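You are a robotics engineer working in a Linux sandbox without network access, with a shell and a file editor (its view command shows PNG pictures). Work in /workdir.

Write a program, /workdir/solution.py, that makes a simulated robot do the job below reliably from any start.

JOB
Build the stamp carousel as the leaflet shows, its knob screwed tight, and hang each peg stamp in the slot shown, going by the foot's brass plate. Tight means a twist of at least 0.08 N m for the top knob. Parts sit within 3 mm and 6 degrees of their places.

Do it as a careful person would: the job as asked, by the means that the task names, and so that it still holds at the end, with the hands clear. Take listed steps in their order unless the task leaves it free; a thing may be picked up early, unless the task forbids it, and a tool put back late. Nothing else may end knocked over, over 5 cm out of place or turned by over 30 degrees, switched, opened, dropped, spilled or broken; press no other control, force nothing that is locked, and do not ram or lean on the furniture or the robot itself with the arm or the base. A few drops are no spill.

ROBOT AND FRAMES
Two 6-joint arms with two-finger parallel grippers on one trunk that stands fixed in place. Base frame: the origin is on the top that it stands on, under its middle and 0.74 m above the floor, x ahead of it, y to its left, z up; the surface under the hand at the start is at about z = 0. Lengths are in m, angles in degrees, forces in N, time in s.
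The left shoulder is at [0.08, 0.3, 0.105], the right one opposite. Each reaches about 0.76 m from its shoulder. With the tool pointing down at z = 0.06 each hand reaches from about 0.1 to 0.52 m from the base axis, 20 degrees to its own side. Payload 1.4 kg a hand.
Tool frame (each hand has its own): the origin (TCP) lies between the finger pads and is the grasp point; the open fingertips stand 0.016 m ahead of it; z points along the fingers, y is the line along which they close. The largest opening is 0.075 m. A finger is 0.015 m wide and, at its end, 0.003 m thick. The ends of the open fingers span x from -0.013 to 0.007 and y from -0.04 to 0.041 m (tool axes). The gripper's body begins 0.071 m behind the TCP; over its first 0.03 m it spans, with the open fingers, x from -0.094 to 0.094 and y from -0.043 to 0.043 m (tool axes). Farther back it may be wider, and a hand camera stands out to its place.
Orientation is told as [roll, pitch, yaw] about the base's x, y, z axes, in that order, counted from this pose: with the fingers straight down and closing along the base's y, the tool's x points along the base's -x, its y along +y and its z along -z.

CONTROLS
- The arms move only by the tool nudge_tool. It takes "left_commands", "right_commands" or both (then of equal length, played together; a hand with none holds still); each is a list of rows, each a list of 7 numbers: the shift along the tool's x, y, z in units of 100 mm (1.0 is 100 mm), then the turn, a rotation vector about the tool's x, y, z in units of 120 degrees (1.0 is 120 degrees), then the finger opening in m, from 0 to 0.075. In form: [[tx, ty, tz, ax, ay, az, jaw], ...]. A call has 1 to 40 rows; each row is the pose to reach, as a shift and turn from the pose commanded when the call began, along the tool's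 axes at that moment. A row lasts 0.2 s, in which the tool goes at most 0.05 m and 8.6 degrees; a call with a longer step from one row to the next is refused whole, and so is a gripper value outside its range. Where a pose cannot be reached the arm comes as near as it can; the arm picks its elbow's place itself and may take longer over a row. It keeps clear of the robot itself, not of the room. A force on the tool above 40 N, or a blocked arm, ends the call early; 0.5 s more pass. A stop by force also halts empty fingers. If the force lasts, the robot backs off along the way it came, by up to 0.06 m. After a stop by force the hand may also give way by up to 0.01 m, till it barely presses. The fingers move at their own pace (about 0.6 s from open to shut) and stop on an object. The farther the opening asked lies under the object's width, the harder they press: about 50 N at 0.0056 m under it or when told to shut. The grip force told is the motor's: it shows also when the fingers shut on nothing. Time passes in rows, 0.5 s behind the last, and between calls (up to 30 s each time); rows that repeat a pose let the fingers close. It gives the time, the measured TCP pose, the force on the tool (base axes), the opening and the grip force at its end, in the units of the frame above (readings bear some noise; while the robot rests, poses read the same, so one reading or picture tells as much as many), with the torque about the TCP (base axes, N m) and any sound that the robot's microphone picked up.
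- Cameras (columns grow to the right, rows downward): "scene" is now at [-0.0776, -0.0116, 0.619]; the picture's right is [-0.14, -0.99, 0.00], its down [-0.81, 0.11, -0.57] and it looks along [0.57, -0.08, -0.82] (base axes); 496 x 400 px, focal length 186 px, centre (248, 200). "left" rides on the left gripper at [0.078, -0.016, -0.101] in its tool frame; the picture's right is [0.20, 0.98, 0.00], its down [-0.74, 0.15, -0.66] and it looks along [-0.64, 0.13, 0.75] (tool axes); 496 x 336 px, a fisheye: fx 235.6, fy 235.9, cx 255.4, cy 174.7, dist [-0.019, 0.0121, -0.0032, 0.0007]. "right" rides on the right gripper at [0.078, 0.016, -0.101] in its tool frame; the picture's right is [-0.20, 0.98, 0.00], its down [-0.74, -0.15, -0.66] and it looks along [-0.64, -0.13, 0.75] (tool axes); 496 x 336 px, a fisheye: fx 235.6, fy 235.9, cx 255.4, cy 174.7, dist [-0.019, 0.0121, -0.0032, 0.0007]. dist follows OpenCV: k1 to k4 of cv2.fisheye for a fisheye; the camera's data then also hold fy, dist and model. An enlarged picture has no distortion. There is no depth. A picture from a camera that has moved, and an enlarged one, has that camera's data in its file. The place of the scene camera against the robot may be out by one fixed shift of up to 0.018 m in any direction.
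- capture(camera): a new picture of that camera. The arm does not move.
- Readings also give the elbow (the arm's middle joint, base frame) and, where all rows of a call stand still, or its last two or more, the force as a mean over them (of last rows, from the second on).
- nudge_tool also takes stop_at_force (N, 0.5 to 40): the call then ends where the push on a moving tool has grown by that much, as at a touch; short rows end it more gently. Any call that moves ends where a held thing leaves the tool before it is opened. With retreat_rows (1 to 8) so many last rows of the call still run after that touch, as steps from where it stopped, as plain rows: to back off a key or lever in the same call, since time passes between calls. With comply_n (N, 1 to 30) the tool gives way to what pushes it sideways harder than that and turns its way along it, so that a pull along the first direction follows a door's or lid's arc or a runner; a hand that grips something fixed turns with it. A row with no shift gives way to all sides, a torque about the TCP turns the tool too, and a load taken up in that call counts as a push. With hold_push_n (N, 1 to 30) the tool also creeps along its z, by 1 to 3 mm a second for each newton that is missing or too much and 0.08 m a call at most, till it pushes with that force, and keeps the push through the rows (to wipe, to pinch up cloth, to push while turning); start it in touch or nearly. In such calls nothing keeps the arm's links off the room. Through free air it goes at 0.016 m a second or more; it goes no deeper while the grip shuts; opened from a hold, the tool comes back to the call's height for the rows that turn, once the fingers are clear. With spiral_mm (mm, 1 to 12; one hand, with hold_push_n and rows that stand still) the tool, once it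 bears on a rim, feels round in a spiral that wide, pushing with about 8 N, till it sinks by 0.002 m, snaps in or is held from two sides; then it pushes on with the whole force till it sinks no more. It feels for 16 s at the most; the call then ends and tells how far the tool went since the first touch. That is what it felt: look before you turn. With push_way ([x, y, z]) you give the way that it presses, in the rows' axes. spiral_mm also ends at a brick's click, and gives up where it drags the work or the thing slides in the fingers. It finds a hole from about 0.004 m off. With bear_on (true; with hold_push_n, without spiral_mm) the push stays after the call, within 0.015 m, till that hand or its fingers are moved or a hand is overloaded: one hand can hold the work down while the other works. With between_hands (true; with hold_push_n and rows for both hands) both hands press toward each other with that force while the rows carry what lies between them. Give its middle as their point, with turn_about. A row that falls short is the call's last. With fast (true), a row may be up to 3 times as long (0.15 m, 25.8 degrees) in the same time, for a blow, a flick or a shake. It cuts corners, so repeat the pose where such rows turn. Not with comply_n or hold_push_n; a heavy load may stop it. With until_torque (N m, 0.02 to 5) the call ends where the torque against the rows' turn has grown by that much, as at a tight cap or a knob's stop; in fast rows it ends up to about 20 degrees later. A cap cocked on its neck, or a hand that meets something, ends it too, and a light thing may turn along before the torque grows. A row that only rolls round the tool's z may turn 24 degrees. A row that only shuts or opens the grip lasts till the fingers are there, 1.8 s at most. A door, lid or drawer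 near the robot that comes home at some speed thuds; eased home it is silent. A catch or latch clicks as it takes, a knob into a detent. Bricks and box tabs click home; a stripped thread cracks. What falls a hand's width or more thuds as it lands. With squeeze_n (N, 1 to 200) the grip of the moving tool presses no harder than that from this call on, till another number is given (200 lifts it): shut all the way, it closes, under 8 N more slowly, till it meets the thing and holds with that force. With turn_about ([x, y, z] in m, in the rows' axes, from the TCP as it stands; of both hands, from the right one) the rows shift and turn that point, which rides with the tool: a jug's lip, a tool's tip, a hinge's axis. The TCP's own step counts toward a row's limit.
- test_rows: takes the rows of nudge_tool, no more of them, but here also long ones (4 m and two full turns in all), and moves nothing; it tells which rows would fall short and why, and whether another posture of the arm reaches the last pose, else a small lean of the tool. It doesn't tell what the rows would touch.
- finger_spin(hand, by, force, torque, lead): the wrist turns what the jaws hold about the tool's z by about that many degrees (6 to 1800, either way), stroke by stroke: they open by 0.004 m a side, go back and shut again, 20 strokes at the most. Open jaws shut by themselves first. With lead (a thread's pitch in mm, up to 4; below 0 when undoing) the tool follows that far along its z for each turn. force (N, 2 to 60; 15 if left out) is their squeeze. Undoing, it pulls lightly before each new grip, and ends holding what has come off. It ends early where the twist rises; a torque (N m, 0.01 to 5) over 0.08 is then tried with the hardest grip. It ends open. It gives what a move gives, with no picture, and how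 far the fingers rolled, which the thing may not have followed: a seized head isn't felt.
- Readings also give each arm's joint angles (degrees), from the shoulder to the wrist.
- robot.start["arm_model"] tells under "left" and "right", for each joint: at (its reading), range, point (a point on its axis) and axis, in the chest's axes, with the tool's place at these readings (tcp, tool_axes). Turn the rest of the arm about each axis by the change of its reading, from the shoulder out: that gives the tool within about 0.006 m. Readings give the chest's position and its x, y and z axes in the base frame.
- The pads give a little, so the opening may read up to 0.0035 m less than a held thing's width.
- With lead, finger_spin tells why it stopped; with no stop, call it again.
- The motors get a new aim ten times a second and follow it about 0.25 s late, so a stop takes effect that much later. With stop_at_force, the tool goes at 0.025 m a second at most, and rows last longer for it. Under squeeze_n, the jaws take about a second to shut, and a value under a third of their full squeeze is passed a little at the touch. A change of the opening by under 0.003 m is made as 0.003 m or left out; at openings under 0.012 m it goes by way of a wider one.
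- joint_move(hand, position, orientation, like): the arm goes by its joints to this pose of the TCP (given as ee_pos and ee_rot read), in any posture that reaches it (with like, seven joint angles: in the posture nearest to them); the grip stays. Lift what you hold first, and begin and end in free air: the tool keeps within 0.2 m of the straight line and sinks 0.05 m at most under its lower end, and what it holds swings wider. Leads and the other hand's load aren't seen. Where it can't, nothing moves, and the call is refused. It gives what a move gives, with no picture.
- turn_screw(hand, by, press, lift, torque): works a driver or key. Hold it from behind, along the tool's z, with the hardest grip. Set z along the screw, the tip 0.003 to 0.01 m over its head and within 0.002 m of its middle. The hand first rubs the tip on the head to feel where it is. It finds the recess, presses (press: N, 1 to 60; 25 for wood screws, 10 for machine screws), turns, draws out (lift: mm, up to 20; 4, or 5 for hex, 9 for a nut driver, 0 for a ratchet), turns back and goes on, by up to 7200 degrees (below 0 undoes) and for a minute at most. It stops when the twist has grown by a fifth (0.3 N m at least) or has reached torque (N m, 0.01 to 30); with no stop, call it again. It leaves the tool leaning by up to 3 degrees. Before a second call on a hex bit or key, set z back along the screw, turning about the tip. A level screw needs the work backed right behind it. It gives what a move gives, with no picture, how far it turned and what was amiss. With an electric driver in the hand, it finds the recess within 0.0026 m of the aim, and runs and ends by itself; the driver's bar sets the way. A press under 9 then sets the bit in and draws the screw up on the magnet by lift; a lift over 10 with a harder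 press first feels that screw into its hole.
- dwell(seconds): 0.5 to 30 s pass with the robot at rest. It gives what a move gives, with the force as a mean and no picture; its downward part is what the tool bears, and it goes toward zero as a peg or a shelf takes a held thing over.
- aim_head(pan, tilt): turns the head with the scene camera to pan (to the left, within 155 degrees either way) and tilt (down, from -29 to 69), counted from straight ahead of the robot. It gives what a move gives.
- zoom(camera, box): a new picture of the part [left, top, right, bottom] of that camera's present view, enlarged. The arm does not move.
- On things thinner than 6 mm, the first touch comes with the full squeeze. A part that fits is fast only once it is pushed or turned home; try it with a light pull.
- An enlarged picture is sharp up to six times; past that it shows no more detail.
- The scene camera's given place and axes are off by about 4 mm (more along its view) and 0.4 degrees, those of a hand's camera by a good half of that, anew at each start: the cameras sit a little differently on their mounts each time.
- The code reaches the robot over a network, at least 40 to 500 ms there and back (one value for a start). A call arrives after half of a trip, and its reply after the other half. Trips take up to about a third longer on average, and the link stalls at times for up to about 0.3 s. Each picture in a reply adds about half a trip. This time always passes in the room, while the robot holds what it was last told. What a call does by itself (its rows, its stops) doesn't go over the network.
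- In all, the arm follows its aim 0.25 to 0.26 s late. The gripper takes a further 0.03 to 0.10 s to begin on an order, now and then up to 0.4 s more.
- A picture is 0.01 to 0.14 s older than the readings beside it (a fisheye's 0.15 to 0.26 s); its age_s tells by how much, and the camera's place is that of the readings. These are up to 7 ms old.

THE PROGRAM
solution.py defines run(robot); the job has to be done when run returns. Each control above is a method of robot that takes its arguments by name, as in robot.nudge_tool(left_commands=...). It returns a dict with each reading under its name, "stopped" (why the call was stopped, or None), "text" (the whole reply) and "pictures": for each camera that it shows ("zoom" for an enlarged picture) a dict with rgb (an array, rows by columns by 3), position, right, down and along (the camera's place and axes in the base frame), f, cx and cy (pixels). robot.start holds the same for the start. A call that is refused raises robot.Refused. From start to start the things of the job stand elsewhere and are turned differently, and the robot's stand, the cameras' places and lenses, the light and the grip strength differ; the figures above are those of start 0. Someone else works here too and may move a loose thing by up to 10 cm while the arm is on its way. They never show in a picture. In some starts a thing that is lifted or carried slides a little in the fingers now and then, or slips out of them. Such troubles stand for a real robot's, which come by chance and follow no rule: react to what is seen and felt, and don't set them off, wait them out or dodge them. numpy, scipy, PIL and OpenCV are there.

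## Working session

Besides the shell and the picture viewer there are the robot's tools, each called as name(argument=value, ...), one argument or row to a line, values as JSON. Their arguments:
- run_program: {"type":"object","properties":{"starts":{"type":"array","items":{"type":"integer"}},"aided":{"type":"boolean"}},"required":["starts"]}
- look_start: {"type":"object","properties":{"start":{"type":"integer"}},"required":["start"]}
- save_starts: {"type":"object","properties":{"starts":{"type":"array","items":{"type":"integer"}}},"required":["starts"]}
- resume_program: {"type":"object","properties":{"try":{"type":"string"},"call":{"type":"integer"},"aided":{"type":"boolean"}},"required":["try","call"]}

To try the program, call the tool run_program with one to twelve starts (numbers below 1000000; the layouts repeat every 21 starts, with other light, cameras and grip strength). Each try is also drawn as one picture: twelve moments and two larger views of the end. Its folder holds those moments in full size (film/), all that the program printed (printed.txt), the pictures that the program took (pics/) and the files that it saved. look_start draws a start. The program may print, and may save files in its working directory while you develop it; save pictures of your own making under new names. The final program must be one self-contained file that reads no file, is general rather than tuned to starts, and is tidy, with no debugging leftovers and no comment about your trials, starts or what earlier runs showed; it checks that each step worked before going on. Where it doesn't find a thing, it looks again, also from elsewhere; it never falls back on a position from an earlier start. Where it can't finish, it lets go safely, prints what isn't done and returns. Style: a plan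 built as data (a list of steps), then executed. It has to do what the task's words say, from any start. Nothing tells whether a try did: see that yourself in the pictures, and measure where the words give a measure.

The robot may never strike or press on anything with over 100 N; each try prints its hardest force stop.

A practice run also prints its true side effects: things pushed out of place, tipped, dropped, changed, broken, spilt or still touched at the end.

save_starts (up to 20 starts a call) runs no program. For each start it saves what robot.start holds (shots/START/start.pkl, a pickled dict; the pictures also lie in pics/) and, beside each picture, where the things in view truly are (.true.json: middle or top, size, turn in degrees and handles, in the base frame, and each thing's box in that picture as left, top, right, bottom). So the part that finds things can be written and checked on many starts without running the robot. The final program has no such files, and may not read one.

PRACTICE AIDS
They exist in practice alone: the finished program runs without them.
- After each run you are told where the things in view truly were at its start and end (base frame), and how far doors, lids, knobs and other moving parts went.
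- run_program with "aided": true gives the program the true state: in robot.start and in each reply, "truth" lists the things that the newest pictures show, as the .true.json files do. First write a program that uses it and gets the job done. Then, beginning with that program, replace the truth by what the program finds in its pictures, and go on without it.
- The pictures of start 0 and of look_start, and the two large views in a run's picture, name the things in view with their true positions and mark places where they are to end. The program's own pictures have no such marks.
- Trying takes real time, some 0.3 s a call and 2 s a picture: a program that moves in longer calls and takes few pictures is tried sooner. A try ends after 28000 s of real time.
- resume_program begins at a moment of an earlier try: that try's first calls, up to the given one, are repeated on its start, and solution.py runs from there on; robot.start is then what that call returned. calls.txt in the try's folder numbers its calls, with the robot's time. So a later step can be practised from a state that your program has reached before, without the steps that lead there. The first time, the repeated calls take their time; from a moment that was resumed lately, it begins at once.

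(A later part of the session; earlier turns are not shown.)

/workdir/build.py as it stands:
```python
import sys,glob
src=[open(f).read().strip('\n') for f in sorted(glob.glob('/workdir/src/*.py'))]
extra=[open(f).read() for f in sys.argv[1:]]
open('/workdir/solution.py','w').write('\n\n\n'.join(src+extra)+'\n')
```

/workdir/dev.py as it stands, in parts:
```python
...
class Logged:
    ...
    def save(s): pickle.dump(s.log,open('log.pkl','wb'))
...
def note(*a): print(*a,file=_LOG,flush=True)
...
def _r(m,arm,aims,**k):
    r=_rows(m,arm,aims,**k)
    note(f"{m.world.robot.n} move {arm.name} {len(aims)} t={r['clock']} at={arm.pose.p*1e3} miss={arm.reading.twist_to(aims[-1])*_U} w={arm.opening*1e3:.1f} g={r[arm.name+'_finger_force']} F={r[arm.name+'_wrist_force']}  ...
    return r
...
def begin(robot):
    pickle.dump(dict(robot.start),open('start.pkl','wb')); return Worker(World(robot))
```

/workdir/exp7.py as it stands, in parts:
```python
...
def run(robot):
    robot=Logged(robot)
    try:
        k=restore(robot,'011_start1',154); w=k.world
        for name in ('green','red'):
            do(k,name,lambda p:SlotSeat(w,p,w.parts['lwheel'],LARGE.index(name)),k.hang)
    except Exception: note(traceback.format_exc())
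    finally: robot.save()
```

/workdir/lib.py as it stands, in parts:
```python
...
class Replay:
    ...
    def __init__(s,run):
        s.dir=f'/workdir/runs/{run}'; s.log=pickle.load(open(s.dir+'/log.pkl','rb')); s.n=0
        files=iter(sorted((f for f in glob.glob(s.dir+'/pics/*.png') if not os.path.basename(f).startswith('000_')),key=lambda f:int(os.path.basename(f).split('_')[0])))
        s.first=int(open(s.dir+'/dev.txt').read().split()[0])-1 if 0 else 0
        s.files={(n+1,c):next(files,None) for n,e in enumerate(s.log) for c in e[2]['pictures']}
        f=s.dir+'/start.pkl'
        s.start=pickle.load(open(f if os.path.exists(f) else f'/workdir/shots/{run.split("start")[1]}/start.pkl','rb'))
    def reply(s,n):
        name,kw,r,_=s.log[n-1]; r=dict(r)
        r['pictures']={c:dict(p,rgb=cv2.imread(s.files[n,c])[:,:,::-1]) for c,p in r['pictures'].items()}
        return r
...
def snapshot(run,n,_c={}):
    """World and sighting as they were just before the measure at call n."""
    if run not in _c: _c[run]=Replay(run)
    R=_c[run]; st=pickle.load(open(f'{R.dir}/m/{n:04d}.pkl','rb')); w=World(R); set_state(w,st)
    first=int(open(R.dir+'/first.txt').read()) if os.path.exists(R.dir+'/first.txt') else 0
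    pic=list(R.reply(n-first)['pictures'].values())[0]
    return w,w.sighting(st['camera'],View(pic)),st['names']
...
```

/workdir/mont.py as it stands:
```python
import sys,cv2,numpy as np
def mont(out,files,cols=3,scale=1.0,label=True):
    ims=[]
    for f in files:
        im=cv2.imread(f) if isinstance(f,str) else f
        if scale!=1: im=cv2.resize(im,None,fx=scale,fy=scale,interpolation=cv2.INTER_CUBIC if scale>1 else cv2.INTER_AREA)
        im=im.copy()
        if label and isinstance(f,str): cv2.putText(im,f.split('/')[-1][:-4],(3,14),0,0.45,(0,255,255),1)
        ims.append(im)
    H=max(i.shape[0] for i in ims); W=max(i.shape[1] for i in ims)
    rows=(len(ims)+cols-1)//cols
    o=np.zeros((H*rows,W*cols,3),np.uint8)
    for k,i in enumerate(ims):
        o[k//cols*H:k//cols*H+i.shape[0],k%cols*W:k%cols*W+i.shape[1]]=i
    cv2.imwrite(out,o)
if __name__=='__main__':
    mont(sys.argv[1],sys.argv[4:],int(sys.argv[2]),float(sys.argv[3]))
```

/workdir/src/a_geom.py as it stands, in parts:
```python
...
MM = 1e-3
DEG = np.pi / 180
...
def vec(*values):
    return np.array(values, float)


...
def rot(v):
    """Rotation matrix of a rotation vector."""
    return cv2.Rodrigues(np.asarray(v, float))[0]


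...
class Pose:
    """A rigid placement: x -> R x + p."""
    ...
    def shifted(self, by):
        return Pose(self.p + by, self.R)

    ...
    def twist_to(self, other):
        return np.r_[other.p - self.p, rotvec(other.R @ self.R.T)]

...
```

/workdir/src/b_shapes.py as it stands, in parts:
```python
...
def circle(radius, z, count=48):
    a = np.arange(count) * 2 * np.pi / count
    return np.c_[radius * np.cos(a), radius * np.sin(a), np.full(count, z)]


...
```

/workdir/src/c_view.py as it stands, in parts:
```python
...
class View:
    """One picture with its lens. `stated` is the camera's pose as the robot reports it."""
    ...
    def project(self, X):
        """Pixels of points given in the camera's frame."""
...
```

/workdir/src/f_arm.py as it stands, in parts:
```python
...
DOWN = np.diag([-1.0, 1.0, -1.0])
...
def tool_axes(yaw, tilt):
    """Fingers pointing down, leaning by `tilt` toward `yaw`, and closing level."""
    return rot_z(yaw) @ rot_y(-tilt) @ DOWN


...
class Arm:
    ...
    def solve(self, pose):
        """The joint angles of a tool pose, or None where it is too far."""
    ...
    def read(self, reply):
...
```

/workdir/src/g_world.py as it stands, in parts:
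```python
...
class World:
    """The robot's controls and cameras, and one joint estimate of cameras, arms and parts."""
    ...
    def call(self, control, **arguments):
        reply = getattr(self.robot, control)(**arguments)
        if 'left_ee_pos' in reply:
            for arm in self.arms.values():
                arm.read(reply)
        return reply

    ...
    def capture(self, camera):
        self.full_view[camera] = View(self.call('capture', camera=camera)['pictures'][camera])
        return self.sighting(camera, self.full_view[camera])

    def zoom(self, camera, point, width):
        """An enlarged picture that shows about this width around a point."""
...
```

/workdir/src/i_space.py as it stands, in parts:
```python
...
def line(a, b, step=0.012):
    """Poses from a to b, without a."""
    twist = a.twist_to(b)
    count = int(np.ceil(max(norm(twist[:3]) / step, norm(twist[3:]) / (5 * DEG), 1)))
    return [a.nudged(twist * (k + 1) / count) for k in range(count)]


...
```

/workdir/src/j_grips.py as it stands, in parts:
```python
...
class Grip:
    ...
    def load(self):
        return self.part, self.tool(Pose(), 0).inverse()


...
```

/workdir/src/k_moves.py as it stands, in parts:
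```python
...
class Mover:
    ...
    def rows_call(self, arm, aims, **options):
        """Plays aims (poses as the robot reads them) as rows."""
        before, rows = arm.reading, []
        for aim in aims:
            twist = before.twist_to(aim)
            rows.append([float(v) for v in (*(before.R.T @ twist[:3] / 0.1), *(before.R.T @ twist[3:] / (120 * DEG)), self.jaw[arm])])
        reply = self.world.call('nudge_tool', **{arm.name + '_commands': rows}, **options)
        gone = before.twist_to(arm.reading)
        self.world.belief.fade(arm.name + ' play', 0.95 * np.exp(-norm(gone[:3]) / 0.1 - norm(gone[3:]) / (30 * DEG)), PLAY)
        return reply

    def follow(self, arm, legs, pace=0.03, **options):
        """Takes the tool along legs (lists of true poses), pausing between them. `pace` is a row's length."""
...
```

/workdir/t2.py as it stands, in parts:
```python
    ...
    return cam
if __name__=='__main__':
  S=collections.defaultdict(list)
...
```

```bash
cd /workdir && cut -c1-250 runs/012_start1/dev.txt | sed -n 14,90p; M=runs/012_start1/m; ls $M/*.jpg | tr '\n' ' ' | sed 's#runs/012_start1/m/##g'
```

```text
167 move left 5 t=212.5 at=[338.7 147.2  92.4] miss=[-1.1 -0.6  1.7 -0.  -0.   0. ] w=18.8 g=26.0 F=[-0.1, 0.0, -0.7] T=[0.03, 0.0, 0.03]  
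168 see left full n=312 low=foot:0.50/54 dtool=[-0.2  0.5  0.1 -0.1 -0.   0. ] held green 0.90/27 off=[ 0.9  0.3 -1.  -0.5  0.8  0.2] onfoot=[ -28.9 -115.8   39. ] lean=[-0.6  0.8] sd=1.5
169 see left zoom n=267 low=green:0.63/103,blue:0.53/59 dtool=[ 0.1 -0.1 -0.2 -0.1  0.1 -0.1] held green 0.63/103 off=[ 0.9  0.5 -2.2 -0.8 -0.2  0.8] onfoot=[ -28.5 -116.1   39.9] lean=[0.3 0.8] sd=1.2
170 move left 12 t=216.1 at=[428.    6.4 122. ] miss=[-0.7  1.1 -3.1 -0.1 -0.  -0.4] w=18.8 g=25.4 F=[-0.4, -0.3, 0.3] T=[0.02, 0.03, 0.06]  
171 see left full n=180 low= dtool=[ 0.3  0.1 -0.6  0.2  0.1 -0.1] held green 0.92/26 off=[ 1.3  0.5 -1.7 -0.9  0.6  0.9] onfoot=[-94.3  38.1  68.5] lean=[-0.4  1. ] sd=1.1
172 see left zoom n=284 low=green:0.67/98 dtool=[-0.  -0.2 -0.4 -0.   0.1  0. ] held green 0.67/98 off=[ 1.   0.6 -2.2 -0.7 -0.1  1. ] onfoot=[-94.4  38.2  68.5] lean=[-0.2  0.5] sd=1.0
173 move left 5 t=218.3 at=[426.    7.9  80.8] miss=[ 1.5  0.2  2.7 -0.4 -0.2  0.1] w=18.8 g=25.1 F=[0.9, -1.5, 0.6] T=[0.02, 0.04, -0.02]  
174 see left full n=224 low=foot:0.53/80 dtool=[-0.2  0.5 -0.6  0.1  0.  -0.1] held green 0.82/15 off=[ 0.7  0.6 -1.3 -0.8  0.   1. ] onfoot=[-92.3  37.8  27. ] lean=[0.  0.5] sd=1.0
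175 see left zoom n=257 low=knob:0.26/15 dtool=[-0.  -0.1 -0.2 -0.   0.1 -0. ] held green 0.84/61 off=[ 0.3  0.7 -1.2 -0.6 -0.1  1.2] onfoot=[-92.5  38.1  26.9] lean=[-0.   0.3] sd=0.8
176 move left 3 t=220.1 at=[419.2  10.7  83.8] miss=[-0.4 -0.8  0.2  0.4 -0.   0.5] w=18.8 g=25.3 F=[0.0, 1.0, -0.8] T=[0.02, 0.01, -0.04]  
177 move left 2 t=221.2 at=[419.1   9.8  85.1] miss=[-0.3  0.1 -1.2  0.   0.3 -0.1] w=18.8 g=25.3 F=[-0.3, 1.0, 0.6] T=[-0.01, 0.0, 0.01]  
178 move left 2 t=222.2 at=[419.1   9.1  84.3] miss=[-0.4  0.9 -0.4  0.1  0.1  0. ] w=18.8 g=24.9 F=[-1.5, 0.9, 0.4] T=[0.0, 0.0, -0.03]  
179 move left 2 t=223.2 at=[417.6  10.6  82.8] miss=[ 1.1 -0.6  1.1 -0.2 -0.2 -0.1] w=18.8 g=25.9 F=[1.3, -1.3, 0.4] T=[0.02, 0.02, -0.01]  
180 move left 2 t=224.2 at=[419.9  10.   85.7] miss=[-1.2 -0.  -1.8  0.1  0.1 -0.1] w=18.8 g=24.8 F=[1.7, -1.2, 0.1] T=[0.02, 0.01, 0.04]  
181 see left full n=248 low=foot:0.55/83 dtool=[ 0.6  0.2  0.3  0.  -0.   0. ] held green 0.80/14 off=[ 0.6  0.6 -0.4 -0.6  0.3  1.2] onfoot=[-88.1  35.   32.1] lean=[-0.1  0.1] sd=0.9
182 see left zoom n=240 low=lwheel:0.01/76,green:0.69/60,sleeve2:0.43/91,knob:0.00/13 dtool=[ 0.  0. -0.  0. -0. -0.] held green 0.69/60 off=[ 0.7  0.8 -0.9 -0.5  0.1  1.3] onfoot=[-88.   34.7  32.5] lean=[-0.  -0.1] sd=0.6
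183 move left 6 t=226.6 at=[398.   15.1  82.7] miss=[ 0.2 -0.7  1.6 -0.1 -0.3  0. ] w=18.8 g=25.0 F=[1.3, 0.1, -0.3] T=[-0.01, 0.03, 0.02]  
184 move left 2 t=227.6 at=[397.4  14.7  83.7] miss=[ 1.  -0.3  0.5  0.2 -0.   0.1] w=18.8 g=25.6 F=[1.9, -1.4, 0.7] T=[0.01, 0.05, 0.02]  
185 move left 2 t=228.6 at=[398.8  13.8  85.9] miss=[-0.4  0.6 -1.8  0.3  0.4  0.1] w=18.8 g=25.7 F=[0.2, 0.9, -0.4] T=[0.01, 0.04, 0.05]  
186 move left 2 t=229.6 at=[398.8  14.5  83.8] miss=[-0.5 -0.1  0.4 -0.2 -0.1 -0.1] w=18.8 g=25.6 F=[-0.4, 0.5, 0.6] T=[-0.03, 0.0, -0.02]  
187 see left full n=251 low=foot:0.51/73,green:0.64/8 dtool=[ 0.6  0.9 -0.   0.1  0.  -0. ] held green 0.64/8 off=[ 0.5  0.8 -1.  -0.6  0.5  1.3] onfoot=[-68.2  25.9  30.5] lean=[-0.3  0.6] sd=1.0
188 see left zoom n=218 low=foot:0.00/32,green:0.55/30 dtool=[ 0.2 -0.2 -0.3 -0.   0.1 -0. ] held green 0.55/30 off=[-0.1  0.8 -0.9 -0.4 -0.   1.3] onfoot=[-68.6  26.5  30.3] lean=[-0.2  0. ] sd=0.5
189 move left 2 t=231.2 at=[391.3  16.3  81.9] miss=[ 0.6 -0.2  1.7 -0.4 -0.1 -0.1] w=18.8 g=25.6 F=[0.9, -0.1, 0.0] T=[0.02, 0.03, 0.01]  
190 move left 2 t=232.2 at=[393.2  16.4  84.2] miss=[-1.3 -0.3 -0.6  0.1 -0.1 -0.1] w=18.8 g=25.4 F=[-1.4, 0.7, -1.7] T=[0.01, -0.01, 0.02]  
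191 move left 2 t=233.2 at=[392.   16.7  83.5] miss=[ 0.  -0.5  0.1  0.  -0.2 -0. ] w=18.8 g=25.3 F=[0.7, -1.0, 0.7] T=[-0.01, 0.01, 0.01]  
192 move left 2 t=234.2 at=[391.1  15.2  80.4] miss=[ 1.   0.9 -0.3 -0.1  0.1  0.1] w=18.8 g=24.9 F=[1.1, -0.6, -0.6] T=[0.01, 0.0, 0.01]  
193 move left 3 t=235.6 at=[391.5  14.8  80.3] miss=[-0.9 -0.2  0.1  0.2  0.3 -0.1] w=28.8 g=0.0 F=[0.6, -0.3, -0.5] T=[0.0, 0.01, 0.01]  
194 move left 5 t=237.2 at=[391.   15.  121.4] miss=[ 0.3 -0.4 -1.   0.1  0.2  0. ] w=28.8 g=0.0 F=[0.5, 0.1, -0.2] T=[0.03, -0.02, 0.01]  
195 see left full n=221 low=foot:0.35/44 dtool=[ 0.   1.1 -0.3  0.1 -0.2  0.2]
local green [-60.6  25.5 -29.4] [  0.7   0.2 157.5]
CHECKPOINT 196 green
===== red left 22.0 310.0 -220.0 7.843432562180196
197 move left 15 t=243.4 at=[216.  105.2  94. ] miss=[ 1.2  2.5 -0.6 -0.3 -0.3  0. ] w=34.7 g=0.0 F=[0.2, -0.1, 0.7] T=[-0.02, -0.01, 0.01]  
198 see left full n=359 low=foot:0.50/34,lwheel:0.70/32 dtool=[ 0.6  0.7 -0.6  0.1 -0.2  0.1]
199 move left 3 t=245.0 at=[217.8 111.1  70.5] miss=[-0.4 -2.3  0.6  0.1  0.2 -0.1] w=34.7 g=0.0 F=[0.4, -0.1, 0.1] T=[0.04, -0.01, 0.01]  
200 see left full n=363 low=foot:0.56/24,lwheel:0.57/20 dtool=[ 0.2  0.1  0.1 -0.  -0.2 -0.1]
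201 move left 3 t=246.8 at=[217.8 109.2  52.9] miss=[-0.9 -0.8  0.1  0.1 -0.2  0.1] w=34.7 g=0.0 F=[-0.5, 0.1, 0.5] T=[0.0, 0.01, 0.0]  
202 see left zoom n=219 low=red:0.67/164 dtool=[ 0.2 -0.2 -0.8  0.  -0.  -0. ]
203 move left 2 t=248.1 at=[216.9 109.2  52.7] miss=[ 0.6 -0.1  0.3 -0.   0.2  0.2] w=34.7 g=0.1 F=[0.7, -1.1, 0.1] T=[0.02, 0.04, 0.01]  
204 move left 2 t=249.1 at=[217.5 109.   53.5] miss=[-0.   0.  -0.4 -0.   0.2 -0. ] w=34.7 g=0.0 F=[-0.8, -0.3, -1.0] T=[0.0, 0.0, -0.05]  
205 move left 3 t=250.9 at=[217.7 108.9  53.2] miss=[-0.2  0.1  0.3 -0.1 -0.1  0. ] w=18.5 g=25.3 F=[-0.6, -0.2, 0.5] T=[0.04, -0.05, 0.0]  
206 move left 5 t=252.5 at=[217.2 108.5  92.2] miss=[ 0.3  0.3  1.3  0.1  0.1 -0. ] w=18.5 g=25.2 F=[-0.9, 0.7, -0.1] T=[0.01, 0.01, 0.01]  
207 see left full n=325 low=foot:0.32/15 dtool=[ 0.6  0.9  0.3  0.1 -0.1  0.3] held red 0.98/28 off=[ 0.5 -0.9 -0.1  0.6  1.  -0.1] onfoot=[ 98.4 -94.2  39.1] lean=[-1.   0.5] sd=1.0
208 see left zoom n=192 low=foot:0.19/43,lwheel:0.03/36,teal:0.05/13 dtool=[ 0.  0.  0.  0. -0. -0.] held red 0.83/101 off=[ 0.  -0.7 -0.4  1.1  0.4  0.3] onfoot=[ 98.1 -94.1  39.6] lean=[-0.9 -0.2] sd=0.6
209 move left 11 t=256.3 at=[245.2 -25.2 123.2] miss=[-2.2  1.3 -3.4  0.  -0.3 -0. ] w=18.5 g=25.1 F=[-0.4, 0.4, 0.2] T=[0.02, 0.03, 0.02]  
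210 see left full n=288 low=foot:0.23/43 dtool=[-0.1  0.3 -1.6  0.3 -0.3  0.1] held red 0.94/24 off=[ 0.6 -0.8 -0.4  1.   1.2  0.4] onfoot=[91.6 42.3 68.6] lean=[-0.7  1. ] sd=0.9
211 see left zoom n=253 low=lwheel:0.43/121,white:0.39/40 dtool=[ 0.  0. -0.  0. -0. -0.] held red 0.79/93 off=[ 0.2 -0.7 -0.8  1.1  0.4  0.6] onfoot=[91.3 42.5 69. ] lean=[-0.4  0.2] sd=0.6
212 move left 5 t=258.7 at=[243.7 -22.5  84.4] miss=[-0.1 -0.9  0.2  0.1  0.1 -0.1] w=18.5 g=25.5 F=[-0.9, 0.6, -1.2] T=[0.01, 0.01, 0.02]  
213 see left full n=329 low=foot:0.43/68 dtool=[-0.2  0.1 -0.8  0.1 -0.  -0.1] held red 0.98/28 off=[ 0.6 -0.7 -0.5  1.1  1.   0.6] onfoot=[92.6 39.9 30.6] lean=[-0.5  0.6] sd=0.9
214 see left zoom n=230 low=foot:0.69/19,lwheel:0.16/87,white:0.34/24 dtool=[ 0.  0.  0.  0.  0. -0.] held red 0.81/100 off=[ 0.2 -0.6 -0.8  1.2  0.4  0.8] onfoot=[92.5 39.6 31. ] lean=[-0.2 -0. ] sd=0.5
215 move left 3 t=260.7 at=[250.  -19.   84.5] miss=[ 0.5 -0.1 -0.1  0.   0.3 -0.1] w=18.5 g=25.0 F=[0.2, 0.7, -0.1] T=[0.02, 0.04, 0.01]  
216 move left 2 t=261.7 at=[250.  -19.5  83.7] miss=[ 0.5  0.5  0.5  0.1 -0.2 -0.1] w=18.5 g=25.8 F=[-0.2, -0.1, -0.3] T=[-0.03, -0.05, 0.04]  
217 move left 2 t=262.7 at=[249.7 -19.1  84.3] miss=[ 0.8  0.1 -0.1 -0.1 -0.2  0.3] w=18.5 g=25.2 F=[0.9, -1.5, -0.2] T=[0.0, 0.02, -0.01]  
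218 move left 2 t=263.8 at=[250.6 -18.6  83.8] miss=[-0.1 -0.4  0.4 -0.2  0.1  0.1] w=18.5 g=25.3 F=[0.2, -1.1, 0.4] T=[-0.01, 0.01, 0.0]  
219 see left full n=329 low=foot:0.48/63,green:0.00/6 dtool=[ 0.2  0.4 -0.4  0.1 -0.1  0.1] held red 0.95/26 off=[ 0.5 -0.7 -0.2  1.1  1.   0.9] onfoot=[84.8 36.2 30.2] lean=[-0.4  0.9] sd=0.9
220 see left zoom n=198 low=foot:0.64/22,lwheel:0.07/79 dtool=[ 0. -0.  0.  0.  0. -0.] held red 0.87/97 off=[ 0.1 -0.6 -0.5  1.2  0.4  0.8] onfoot=[84.6 36.4 30.7] lean=[-0.3  0.4] sd=0.5
221 move left 6 t=266.4 at=[256.8 -12.7  83.3] miss=[11.1  4.9  1.3  1.5 -2.9  0.3] w=18.5 g=25.6 F=[-3.3, -2.2, -1.7] T=[-0.07, 0.07, 0.04]  
222 move left 3 t=267.6 at=[274.3  -3.2  85. ] miss=[-6.5 -4.6 -0.2 -1.4  2.2 -0.6] w=18.5 g=25.5 F=[-1.0, 0.2, -0.7] T=[-0.01, 0.03, 0.04]  
223 move left 2 t=268.6 at=[272.1  -6.9  86.5] miss=[-4.3 -0.8 -2.  -0.2  1.1  0.1] w=18.5 g=25.0 F=[-0.8, 0.6, 0.0] T=[-0.05, 0.02, 0.01]  
224 move left 2 t=269.7 at=[268.2  -7.4  83.6] miss=[-0.3 -0.3  0.7  0.  -0.1  0.2] w=18.5 g=25.0 F=[-0.2, 0.8, -0.3] T=[-0.03, -0.03, -0.01]  
225 move left 2 t=270.7 at=[267.5  -8.7  84.7] miss=[ 0.4  1.  -0.4  0.1 -0.  -0.2] w=18.5 g=25.2 F=[-0.2, 0.1, 0.1] T=[-0.03, -0.02, -0.02]  
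226 see left full n=303 low=foot:0.43/55 dtool=[ 0.3  0.3 -1.   0.1 -0.2  0.1] held red 0.92/17 off=[ 0.8 -0.7  0.1  1.   2.2  0.9] onfoot=[66.6 29.2 30.1] lean=[-0.8  1.8] sd=0.9
227 see left zoom n=174 low=foot:0.13/26,lwheel:0.14/86 dtool=[-0. -0.  0. -0.  0.  0.] held red 0.83/62 off=[-0.1 -0.7 -0.   1.3  0.6  0.8] onfoot=[66.3 29.9 30.5] lean=[-0.4  0.2] sd=0.5
228 move left 2 t=272.6 at=[273.4  -4.7  84.2] miss=[-0.6  0.5  0.2 -0.2 -0.  -0.2] w=18.5 g=25.1 F=[-0.8, -0.4, -0.5] T=[0.01, -0.02, 0.02]  
229 move left 2 t=273.6 at=[273.2  -3.   83.3] miss=[-0.3 -1.2  1.   0.1 -0.2  0.2] w=18.5 g=25.0 F=[0.7, -0.8, 0.0] T=[0.01, 0.02, -0.02]  
230 move left 2 t=274.7 at=[272.6  -4.1  84.7] miss=[ 0.3 -0.1 -0.4  0.1  0.2  0.1] w=18.5 g=24.9 F=[0.3, 0.1, 0.0] T=[-0.02, 0.02, -0.02]  
231 move left 2 t=275.7 at=[273.5  -4.4  84.8] miss=[-0.6  0.2 -0.5  0.2 -0.2  0.1] w=18.5 g=25.5 F=[-1.1, -0.3, 0.0] T=[-0.02, -0.01, 0.03]  
232 move left 3 t=276.9 at=[271.7  -3.7  80. ] miss=[ 1.1 -0.5  0.8 -0.3  0.1  0.1] w=18.5 g=24.6 F=[0.7, -1.0, 0.2] T=[0.0, 0.04, -0.02]  
233 move left 3 t=278.3 at=[272.7  -4.6  80. ] miss=[-1.   0.8  0.1  0.   0.   0. ] w=28.6 g=0.1 F=[-0.1, 0.2, -0.1] T=[-0.02, 0.01, -0.04]  
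234 move left 5 t=279.9 at=[272.6  -5.6 119.4] miss=[ 0.1  0.9  0.9 -0.  -0.   0.1] w=28.6 g=0.1 F=[-0.2, -0.2, -0.3] T=[-0.03, 0.0, 0.0]  
235 see left full n=284 low=foot:0.44/38 dtool=[ 0.3  0.5 -0.3  0.2  0.   0. ]
local red [ 62.6  24.7 -29.4] [ 0.1  0.2 22.5]
CHECKPOINT 236 red
0157.jpg 0159.jpg 0161.jpg 0168.jpg 0169.jpg 0171.jpg 0172.jpg 0174.jpg 0175.jpg 0181.jpg 0182.jpg 0187.jpg 0188.jpg 0195.jpg 0198.jpg 0200.jpg 0202.jpg 0207.jpg 0208.jpg 0210.jpg 0211.jpg 0213.jpg 0214.jpg 0219.jpg 0220.jpg 0226.jpg 0227.jpg 0235.jpg 
```

```bash
cd /workdir && M=runs/012_start1/m; python3 mont.py /tmp/m.png 3 1.0 $M/0175.jpg $M/0182.jpg $M/0188.jpg $M/0211.jpg $M/0220.jpg $M/0227.jpg $M/0181.jpg $M/0219.jpg $M/0235.jpg
```

```text
(no output)
```

View /tmp/m.png

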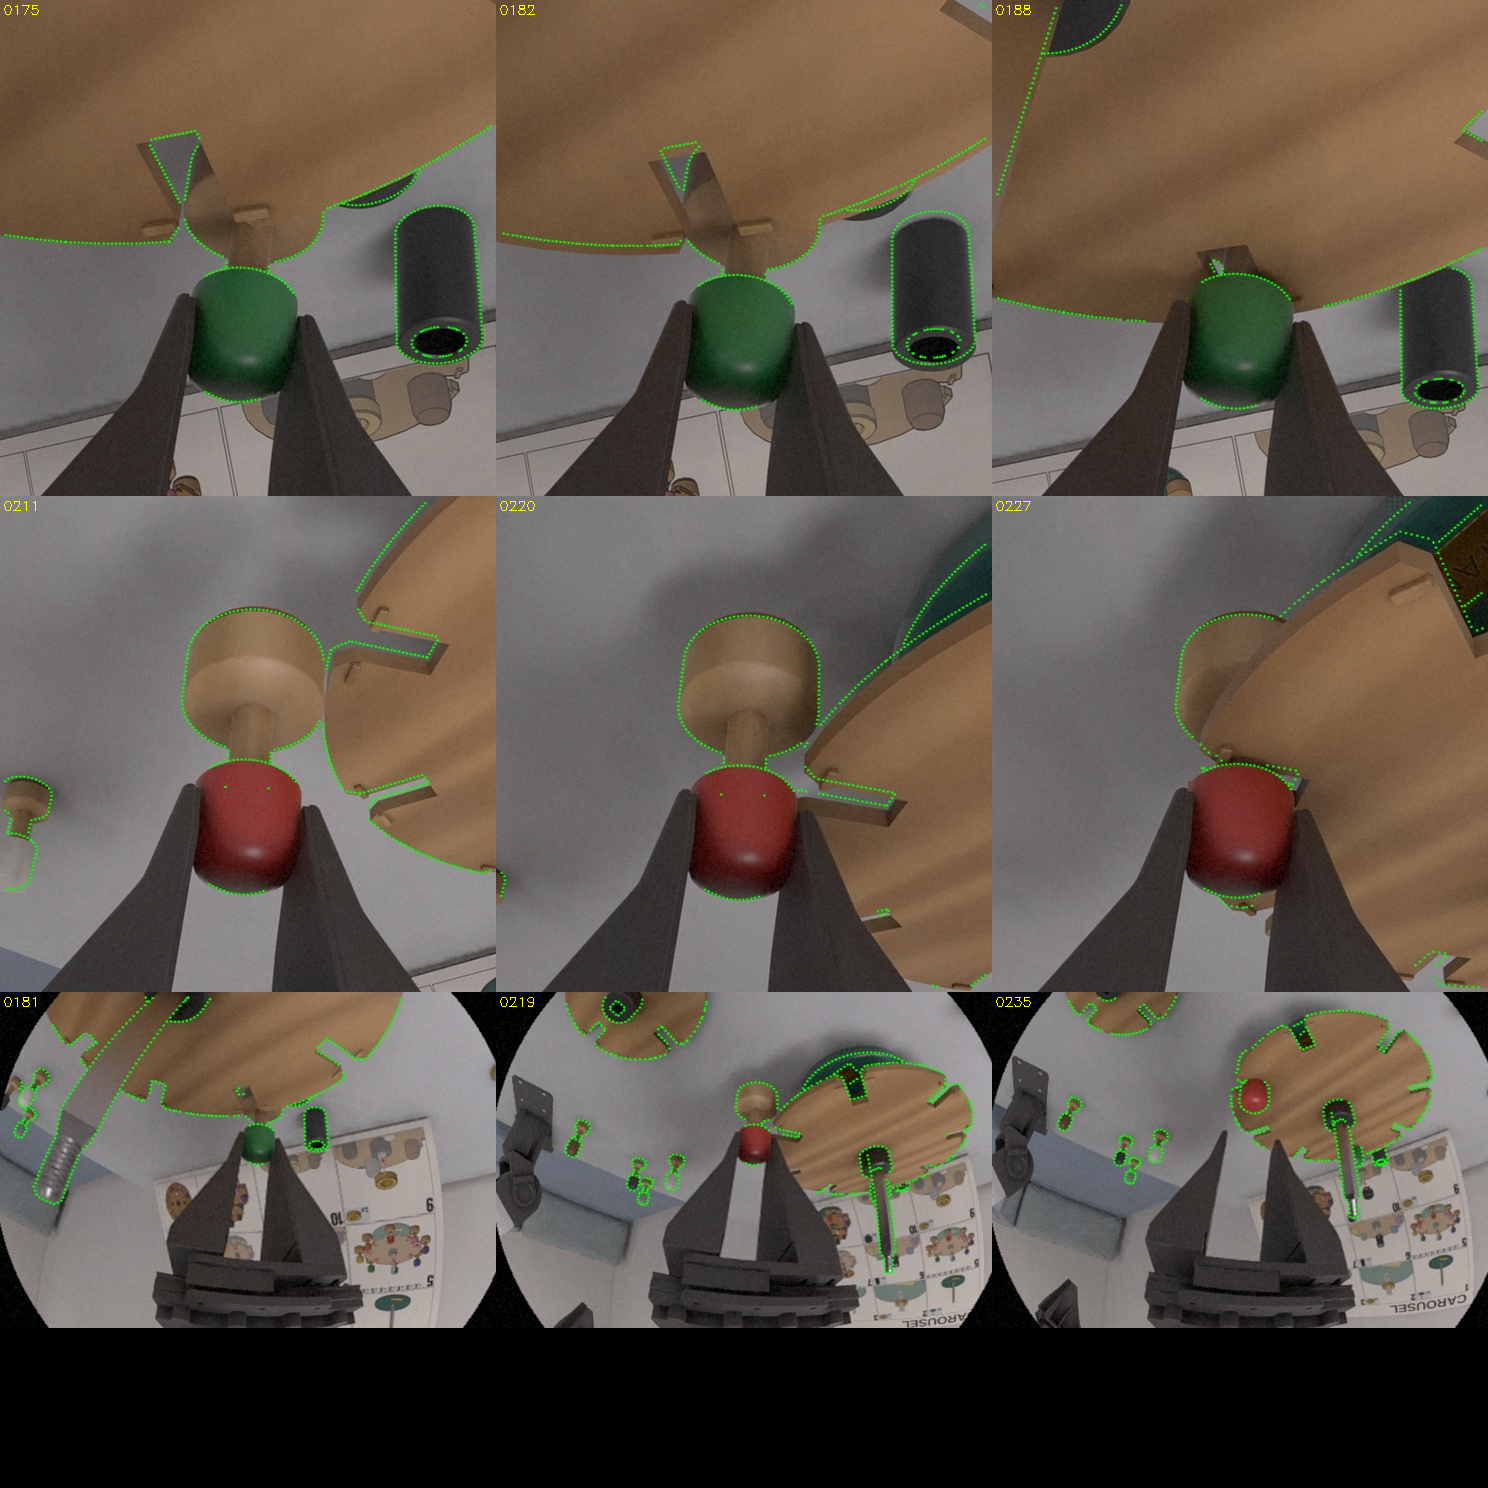

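```bash
cd /workdir && cat > t15.py <<'E'
exec(open('lib.py').read())
run=sys.argv[1]; R=Replay(run); first=int(open(R.dir+'/first.txt').read())
last=None
for i,(name,kw,r,_) in enumerate(R.log):
    n=i+1
    if name=='nudge_tool': rd=r
    if name=='capture': last=(n,kw['camera'],r)
    if name=='zoom' and last and last[0]==n-1:
        c=last[1]; pa=R.reply(n-1)['pictures'][c]; pb=R.reply(n)['pictures']['zoom']; A=View(pa); B=View(pb)
        uv=np.stack(np.meshgrid(np.arange(B.width),np.arange(B.height)),-1); X=np.concatenate([(uv-B.centre)/B.f,np.ones(uv.shape[:2]+(1,))],-1)@B.stated.R.T@A.stated.R
        m=A.project(X).astype('f4'); W=cv2.remap(A.rgb,m,None,cv2.INTER_CUBIC)
        g=lambda im,s:cv2.GaussianBlur(cv2.cvtColor(im,cv2.COLOR_RGB2GRAY).astype('f4'),(0,0),s)
        out=[]
        for sl in (np.s_[:250],np.s_[250:]):
            try: cc,M=cv2.findTransformECC(g(B.rgb,3)[sl],g(W,1.5)[sl],np.eye(2,3,dtype='f4'),cv2.MOTION_TRANSLATION,(3,50,1e-5)); out.append(M[:,2])
            except Exception: out.append(None)
        print(n+first,'f',round(B.f[0]),'shift',*out,'dpos',(B.stated.p-A.stated.p)*1e3,'age',pa.get('age_s'),pb.get('age_s'),[k for k in r if k not in('pictures','text','stopped')][:3])
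print(R.log[2][2]['text'][:1500]); print(pb.keys())
E
python3 t15.py 012_start1
```

```text
169 f 790 shift [-1.76 -1.31] [-2.29 -1.84] dpos [0.  0.  0.1] age 0.201 0.208 ['3.35 times; it has an f, cx and cy of its own']
172 f 765 shift [-1.99 -2.12] [-2.13 -2.01] dpos [ 0.   0.  -0.1] age 0.211 0.217 ['3.25 times; it has an f, cx and cy of its own']
175 f 769 shift [-2.12 -1.99] [-2.4  -2.04] dpos [0. 0. 0.] age 0.221 0.217 ['3.26 times; it has an f, cx and cy of its own']
182 f 773 shift [-0.11 -9.43] [-2.23 -4.41] dpos [-0.1 -0.1 -0.2] age 0.21 0.22 ['3.28 times; it has an f, cx and cy of its own']
188 f 775 shift [-2.28 -1.96] [-2.23 -1.88] dpos [0. 0. 0.] age 0.22 0.21 ['3.29 times; it has an f, cx and cy of its own']
208 f 788 shift [-1.21 -1.88] [-2.14 -1.6 ] dpos [0. 0. 0.] age 0.205 0.205 ['3.34 times; it has an f, cx and cy of its own']
211 f 772 shift [-2.4  -1.66] [-2.57 -2.14] dpos [0. 0. 0.] age 0.221 0.208 ['3.28 times; it has an f, cx and cy of its own']
214 f 772 shift [-2.39 -1.2 ] [-2.41 -1.87] dpos [0. 0. 0.] age 0.207 0.194 ['3.28 times; it has an f, cx and cy of its own']
220 f 772 shift [-2.25 -1.18] [-2.33 -1.99] dpos [0. 0. 0.] age 0.21 0.194 ['3.28 times; it has an f, cx and cy of its own']
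227 f 772 shift [-1.33 -2.1 ] [-2.31 -1.98] dpos [0. 0. 0.] age 0.2 0.22 ['3.28 times; it has an f, cx and cy of its own']
taken
dict_keys(['position', 'right', 'down', 'along', 'f', 'cx', 'cy', 'age_s', 'rgb'])
```

```bash
cd /workdir && for r in runs/00[4-8]_*; do echo $r $(ls $r/pics | grep -c zoom.png) $(test -f $r/log.pkl && echo log); done; cat > t16.py <<'E'
exec(open('lib.py').read())
def history(runs):
    log=sum([pickle.load(open(f'runs/{r}/log.pkl','rb'))[:n] for r,n in runs],[])
    R=Replay(runs[0][0]); w=World(R); out=[]
    cmd={k:Pose([0.4,0.3*a.side,0.13],DOWN) for k,a in w.arms.items()}; cmd={k:a.reading for k,a in w.arms.items()}
    for n,(name,kw,r,_) in enumerate(log):
        if name!='nudge_tool': continue
        for k,a in w.arms.items():
            if k+'_commands' in kw:
                rows=np.array(kw[k+'_commands']); before=a.joints.copy()
                qs=[a.solve(cmd[k])]+[a.solve(cmd[k]@Pose(row[:3]*0.1,rot(row[3:6]*120*DEG))) for row in rows]
                row=rows[-1]; cmd[k]=cmd[k]@Pose(row[:3]*0.1,rot(row[3:6]*120*DEG)); a.read(r)
                out.append(dict(n=n+1,arm=k,qs=np.array(qs),before=before,q=a.joints.copy(),cmd=cmd[k],read=a.reading,F=r[k+'_wrist_force'],stopped=r['stopped']))
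    return out
if __name__=='__main__':
    H=history([('010_start1',112),('011_start1',42),('012_start1',999)])
    import matplotlib; matplotlib.use('Agg'); import matplotlib.pyplot as plt
    fig,ax=plt.subplots(4,3,figsize=(15,13))
    for j in range(6):
        for arm,c in (('left','b'),('right','r')):
            h=[e for e in H if e['arm']==arm]
            d=np.array([e['qs'][-1,j]-e['qs'][0,j] for e in h])/DEG; err=np.array([e['qs'][-1,j]-e['q'][j] for e in h])/DEG
            ax.flat[j].scatter(np.arcsinh(d/0.2),err,c=c,s=10); ax.flat[j].set_ylim(-1,1); ax.flat[j].grid(True)
            ax.flat[6+j].plot([e['n'] for e in h],err,c+'.-',lw=0.3); ax.flat[6+j].set_ylim(-1,1); ax.flat[6+j].grid(True)
    plt.tight_layout(); plt.savefig('/tmp/m.png',dpi=90)
E
python3 t16.py
```

```text
runs/004_start0 3
runs/004_start2 3
runs/004_start3 3
runs/004_start4 3
runs/004_start5 3
runs/004_start6 3
runs/005_start1 6 log
runs/006_start1 9 log
runs/007_start1 6 log
runs/007_start2 6 log
runs/008_start1 16 logTraceback (most recent call last):
  File "/workdir/t16.py", line 17, in <module>
    import matplotlib; matplotlib.use('Agg'); import matplotlib.pyplot as plt
    ^^^^^^^^^^^^^^^^^
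ModuleNotFoundError: No module named 'matplotlib'
```

View /tmp/m.png

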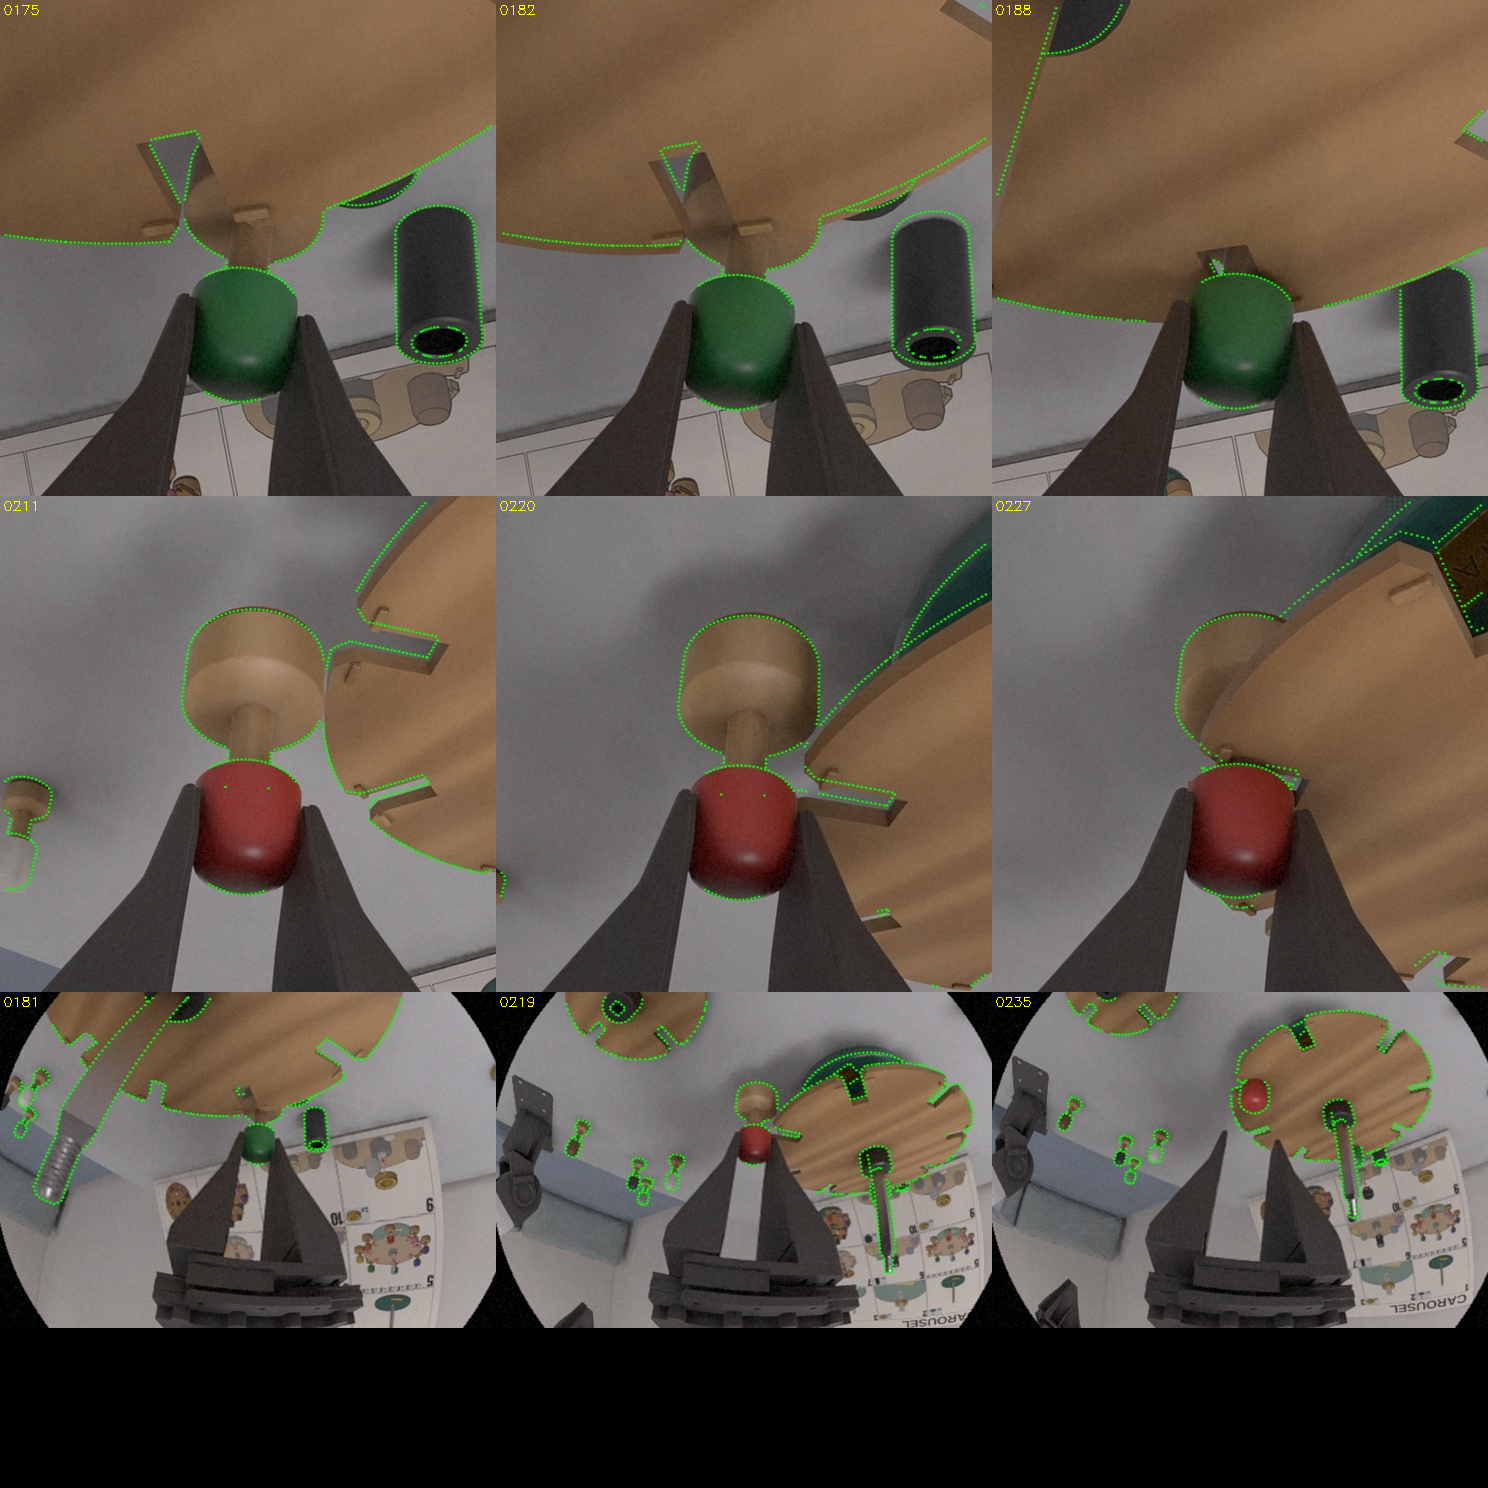

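```bash
cd /workdir && cat >> mont.py <<'E'
def plot(series,xl,yl,size=(420,260),title='',line=False,yt=None):
    W,H=size; im=np.full((H,W,3),255,np.uint8)
    P=lambda x,y:(int((x-xl[0])/(xl[1]-xl[0])*(W-1)),int((1-(np.clip(y,*yl)-yl[0])/(yl[1]-yl[0]))*(H-1)))
    for y in (np.linspace(yl[0],yl[1],9) if yt is None else yt): cv2.line(im,P(xl[0],y),P(xl[1],y),(220,220,220)); cv2.putText(im,'%.2g'%y,P(xl[0],y),0,0.3,(0,0,0))
    cv2.line(im,P(0,yl[0]),P(0,yl[1]),(200,200,200))
    for (xs,ys),c in zip(series,[(255,0,0),(0,0,255),(0,150,0),(0,0,0)]):
        pts=[P(x,y) for x,y in zip(xs,ys)]
        for p in pts: cv2.circle(im,p,2,c,-1)
        if line and pts: cv2.polylines(im,[np.array(pts)],False,c)
    cv2.putText(im,title,(40,14),0,0.45,(0,0,0)); cv2.rectangle(im,(0,0),(W-1,H-1),(0,0,0)); return im
E
python3 - <<'E'
s=open('/workdir/mont.py').read(); a=s.index("if __name__"); b=s.index("def plot"); open('/workdir/mont.py','w').write(s[:a]+s[b:]+s[a:b])
s=open('/workdir/t16.py').read(); a=s.index("    import matplotlib")
open('/workdir/t16.py','w').write(s[:a]+'''    from mont import plot
    ims=[[],[]]
    for j in range(6):
        A=[];B=[]
        for arm in ('left','right'):
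            h=[e for e in H if e['arm']==arm]
            d=np.array([e['qs'][-1,j]-e['before'][j] for e in h])/DEG; err=np.array([e['qs'][-1,j]-e['q'][j] for e in h])/DEG
            A.append((np.arcsinh(d/0.2),err)); B.append(([e['n'] for e in h],err))
        ims[0].append(plot(A,(-6,6),(-.8,.8),title=f'j{j} err vs asinh(move/0.2)')); ims[1].append(plot(B,(0,240),(-.8,.8),title=f'j{j} vs call',line=True))
    mont('/tmp/m.png',ims[0]+ims[1],3)
''')
E
python3 t16.py
```

```text
(no output)
```

View /tmp/m.png

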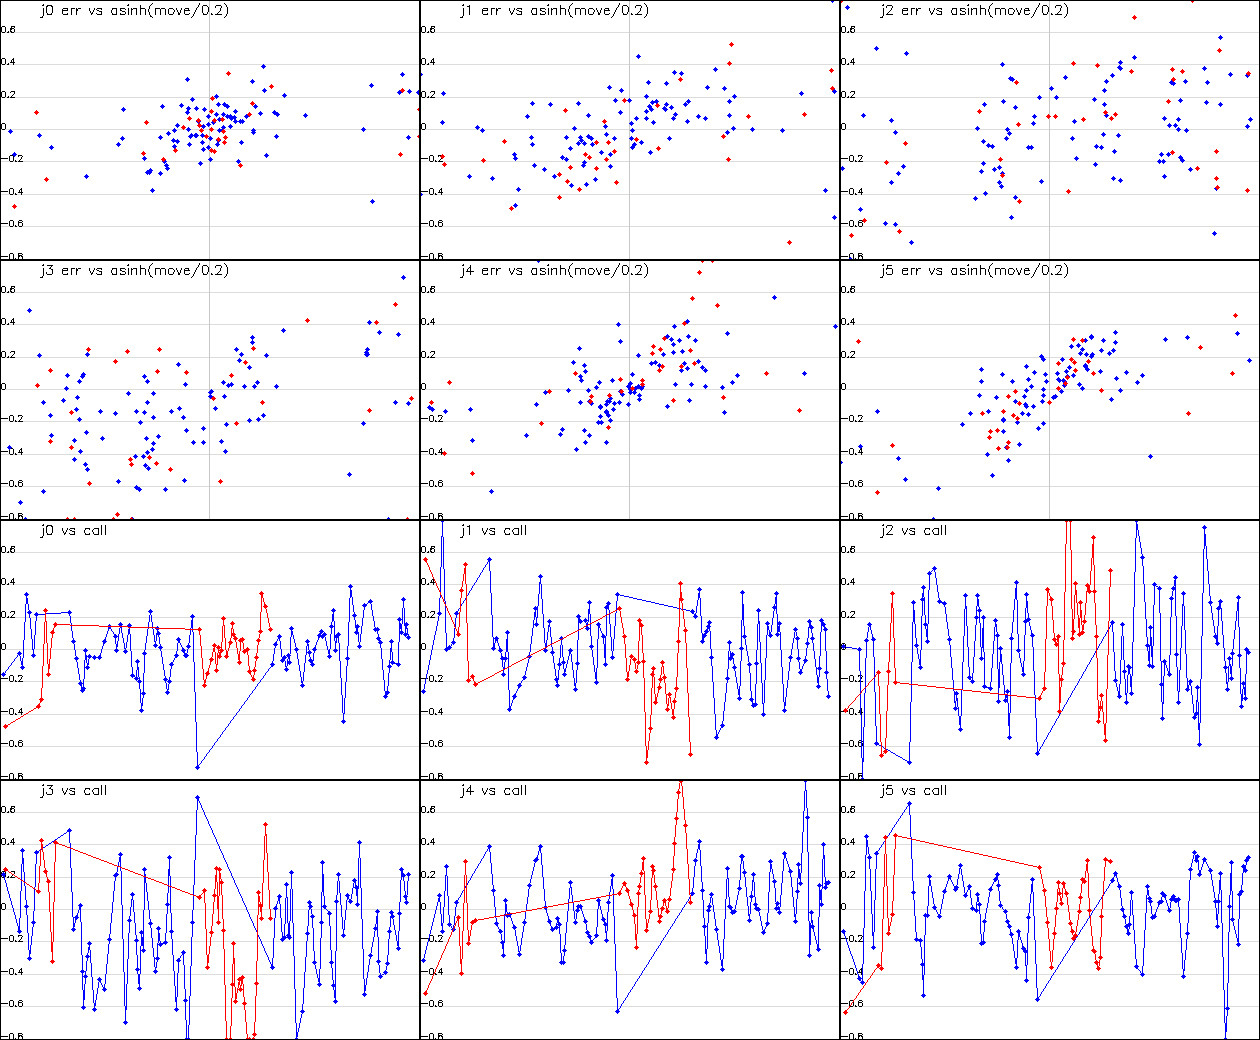

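```bash
cd /workdir && cat > exp8.py <<'E'
def run(robot):
    robot=Logged(robot)
    try:
        k=begin(robot); w=k.world; a=w.arms['left']; open('first.txt','w').write('0')
        k.follow(a,[line(a.pose,Pose([0.36,0.22,0.16],tool_axes(-40*DEG,25*DEG)))])
        w.call('dwell',seconds=0.5)
        for c in ('left','right'):
            for pt in ((0.45,0.15,0),(0.4,0.1,0.05),(0.45,0.25,0)):
                w.capture(c); w.zoom(c,vec(*pt)*[1,w.arms[c].side,1],0.12)
        cmd=Pose(); 
        def go(label,shifts):
            nonlocal cmd
            before=a.reading
            r=w.call('nudge_tool',left_commands=[[*map(float,a.reading.R.T@vec(*s)*MM/0.1),0,0,0,0.075] for s in shifts])
            cmd=cmd.shifted(vec(*shifts[-1])*MM)
            note(label,'cmd',cmd.p*1e3,'err',(a.reading.p-p0-cmd.p)*1e3,'moved',before.twist_to(a.reading)*_U)
        p0=a.reading.p
        for i in range(4): go('still2',[(0,0,0)]*2)
        for i in range(3): go('still10',[(0,0,0)]*10)
        for i in range(8): go('x.5',[(.5,0,0)]*2)
        for i in range(8): go('-z.5',[(0,0,-.5)]*2)
        for i in range(8): go('y.5',[(0,.5,0)]*2)
        for d in ((1,0,0),(0,1,0),(0,0,1)):
            for n,hold in ((1,1),(5,1),(5,8),(15,1)):
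                for s in (1,-1):
                    go(f'{d} {s} n{n} h{hold}',[s*10*vec(*d)*min(1,(i+1)/n) for i in range(n+hold)])
    except Exception: note(traceback.format_exc())
    finally: robot.save()
E
python3 build.py dev.py exp8.py
```

```text
(no output)
```

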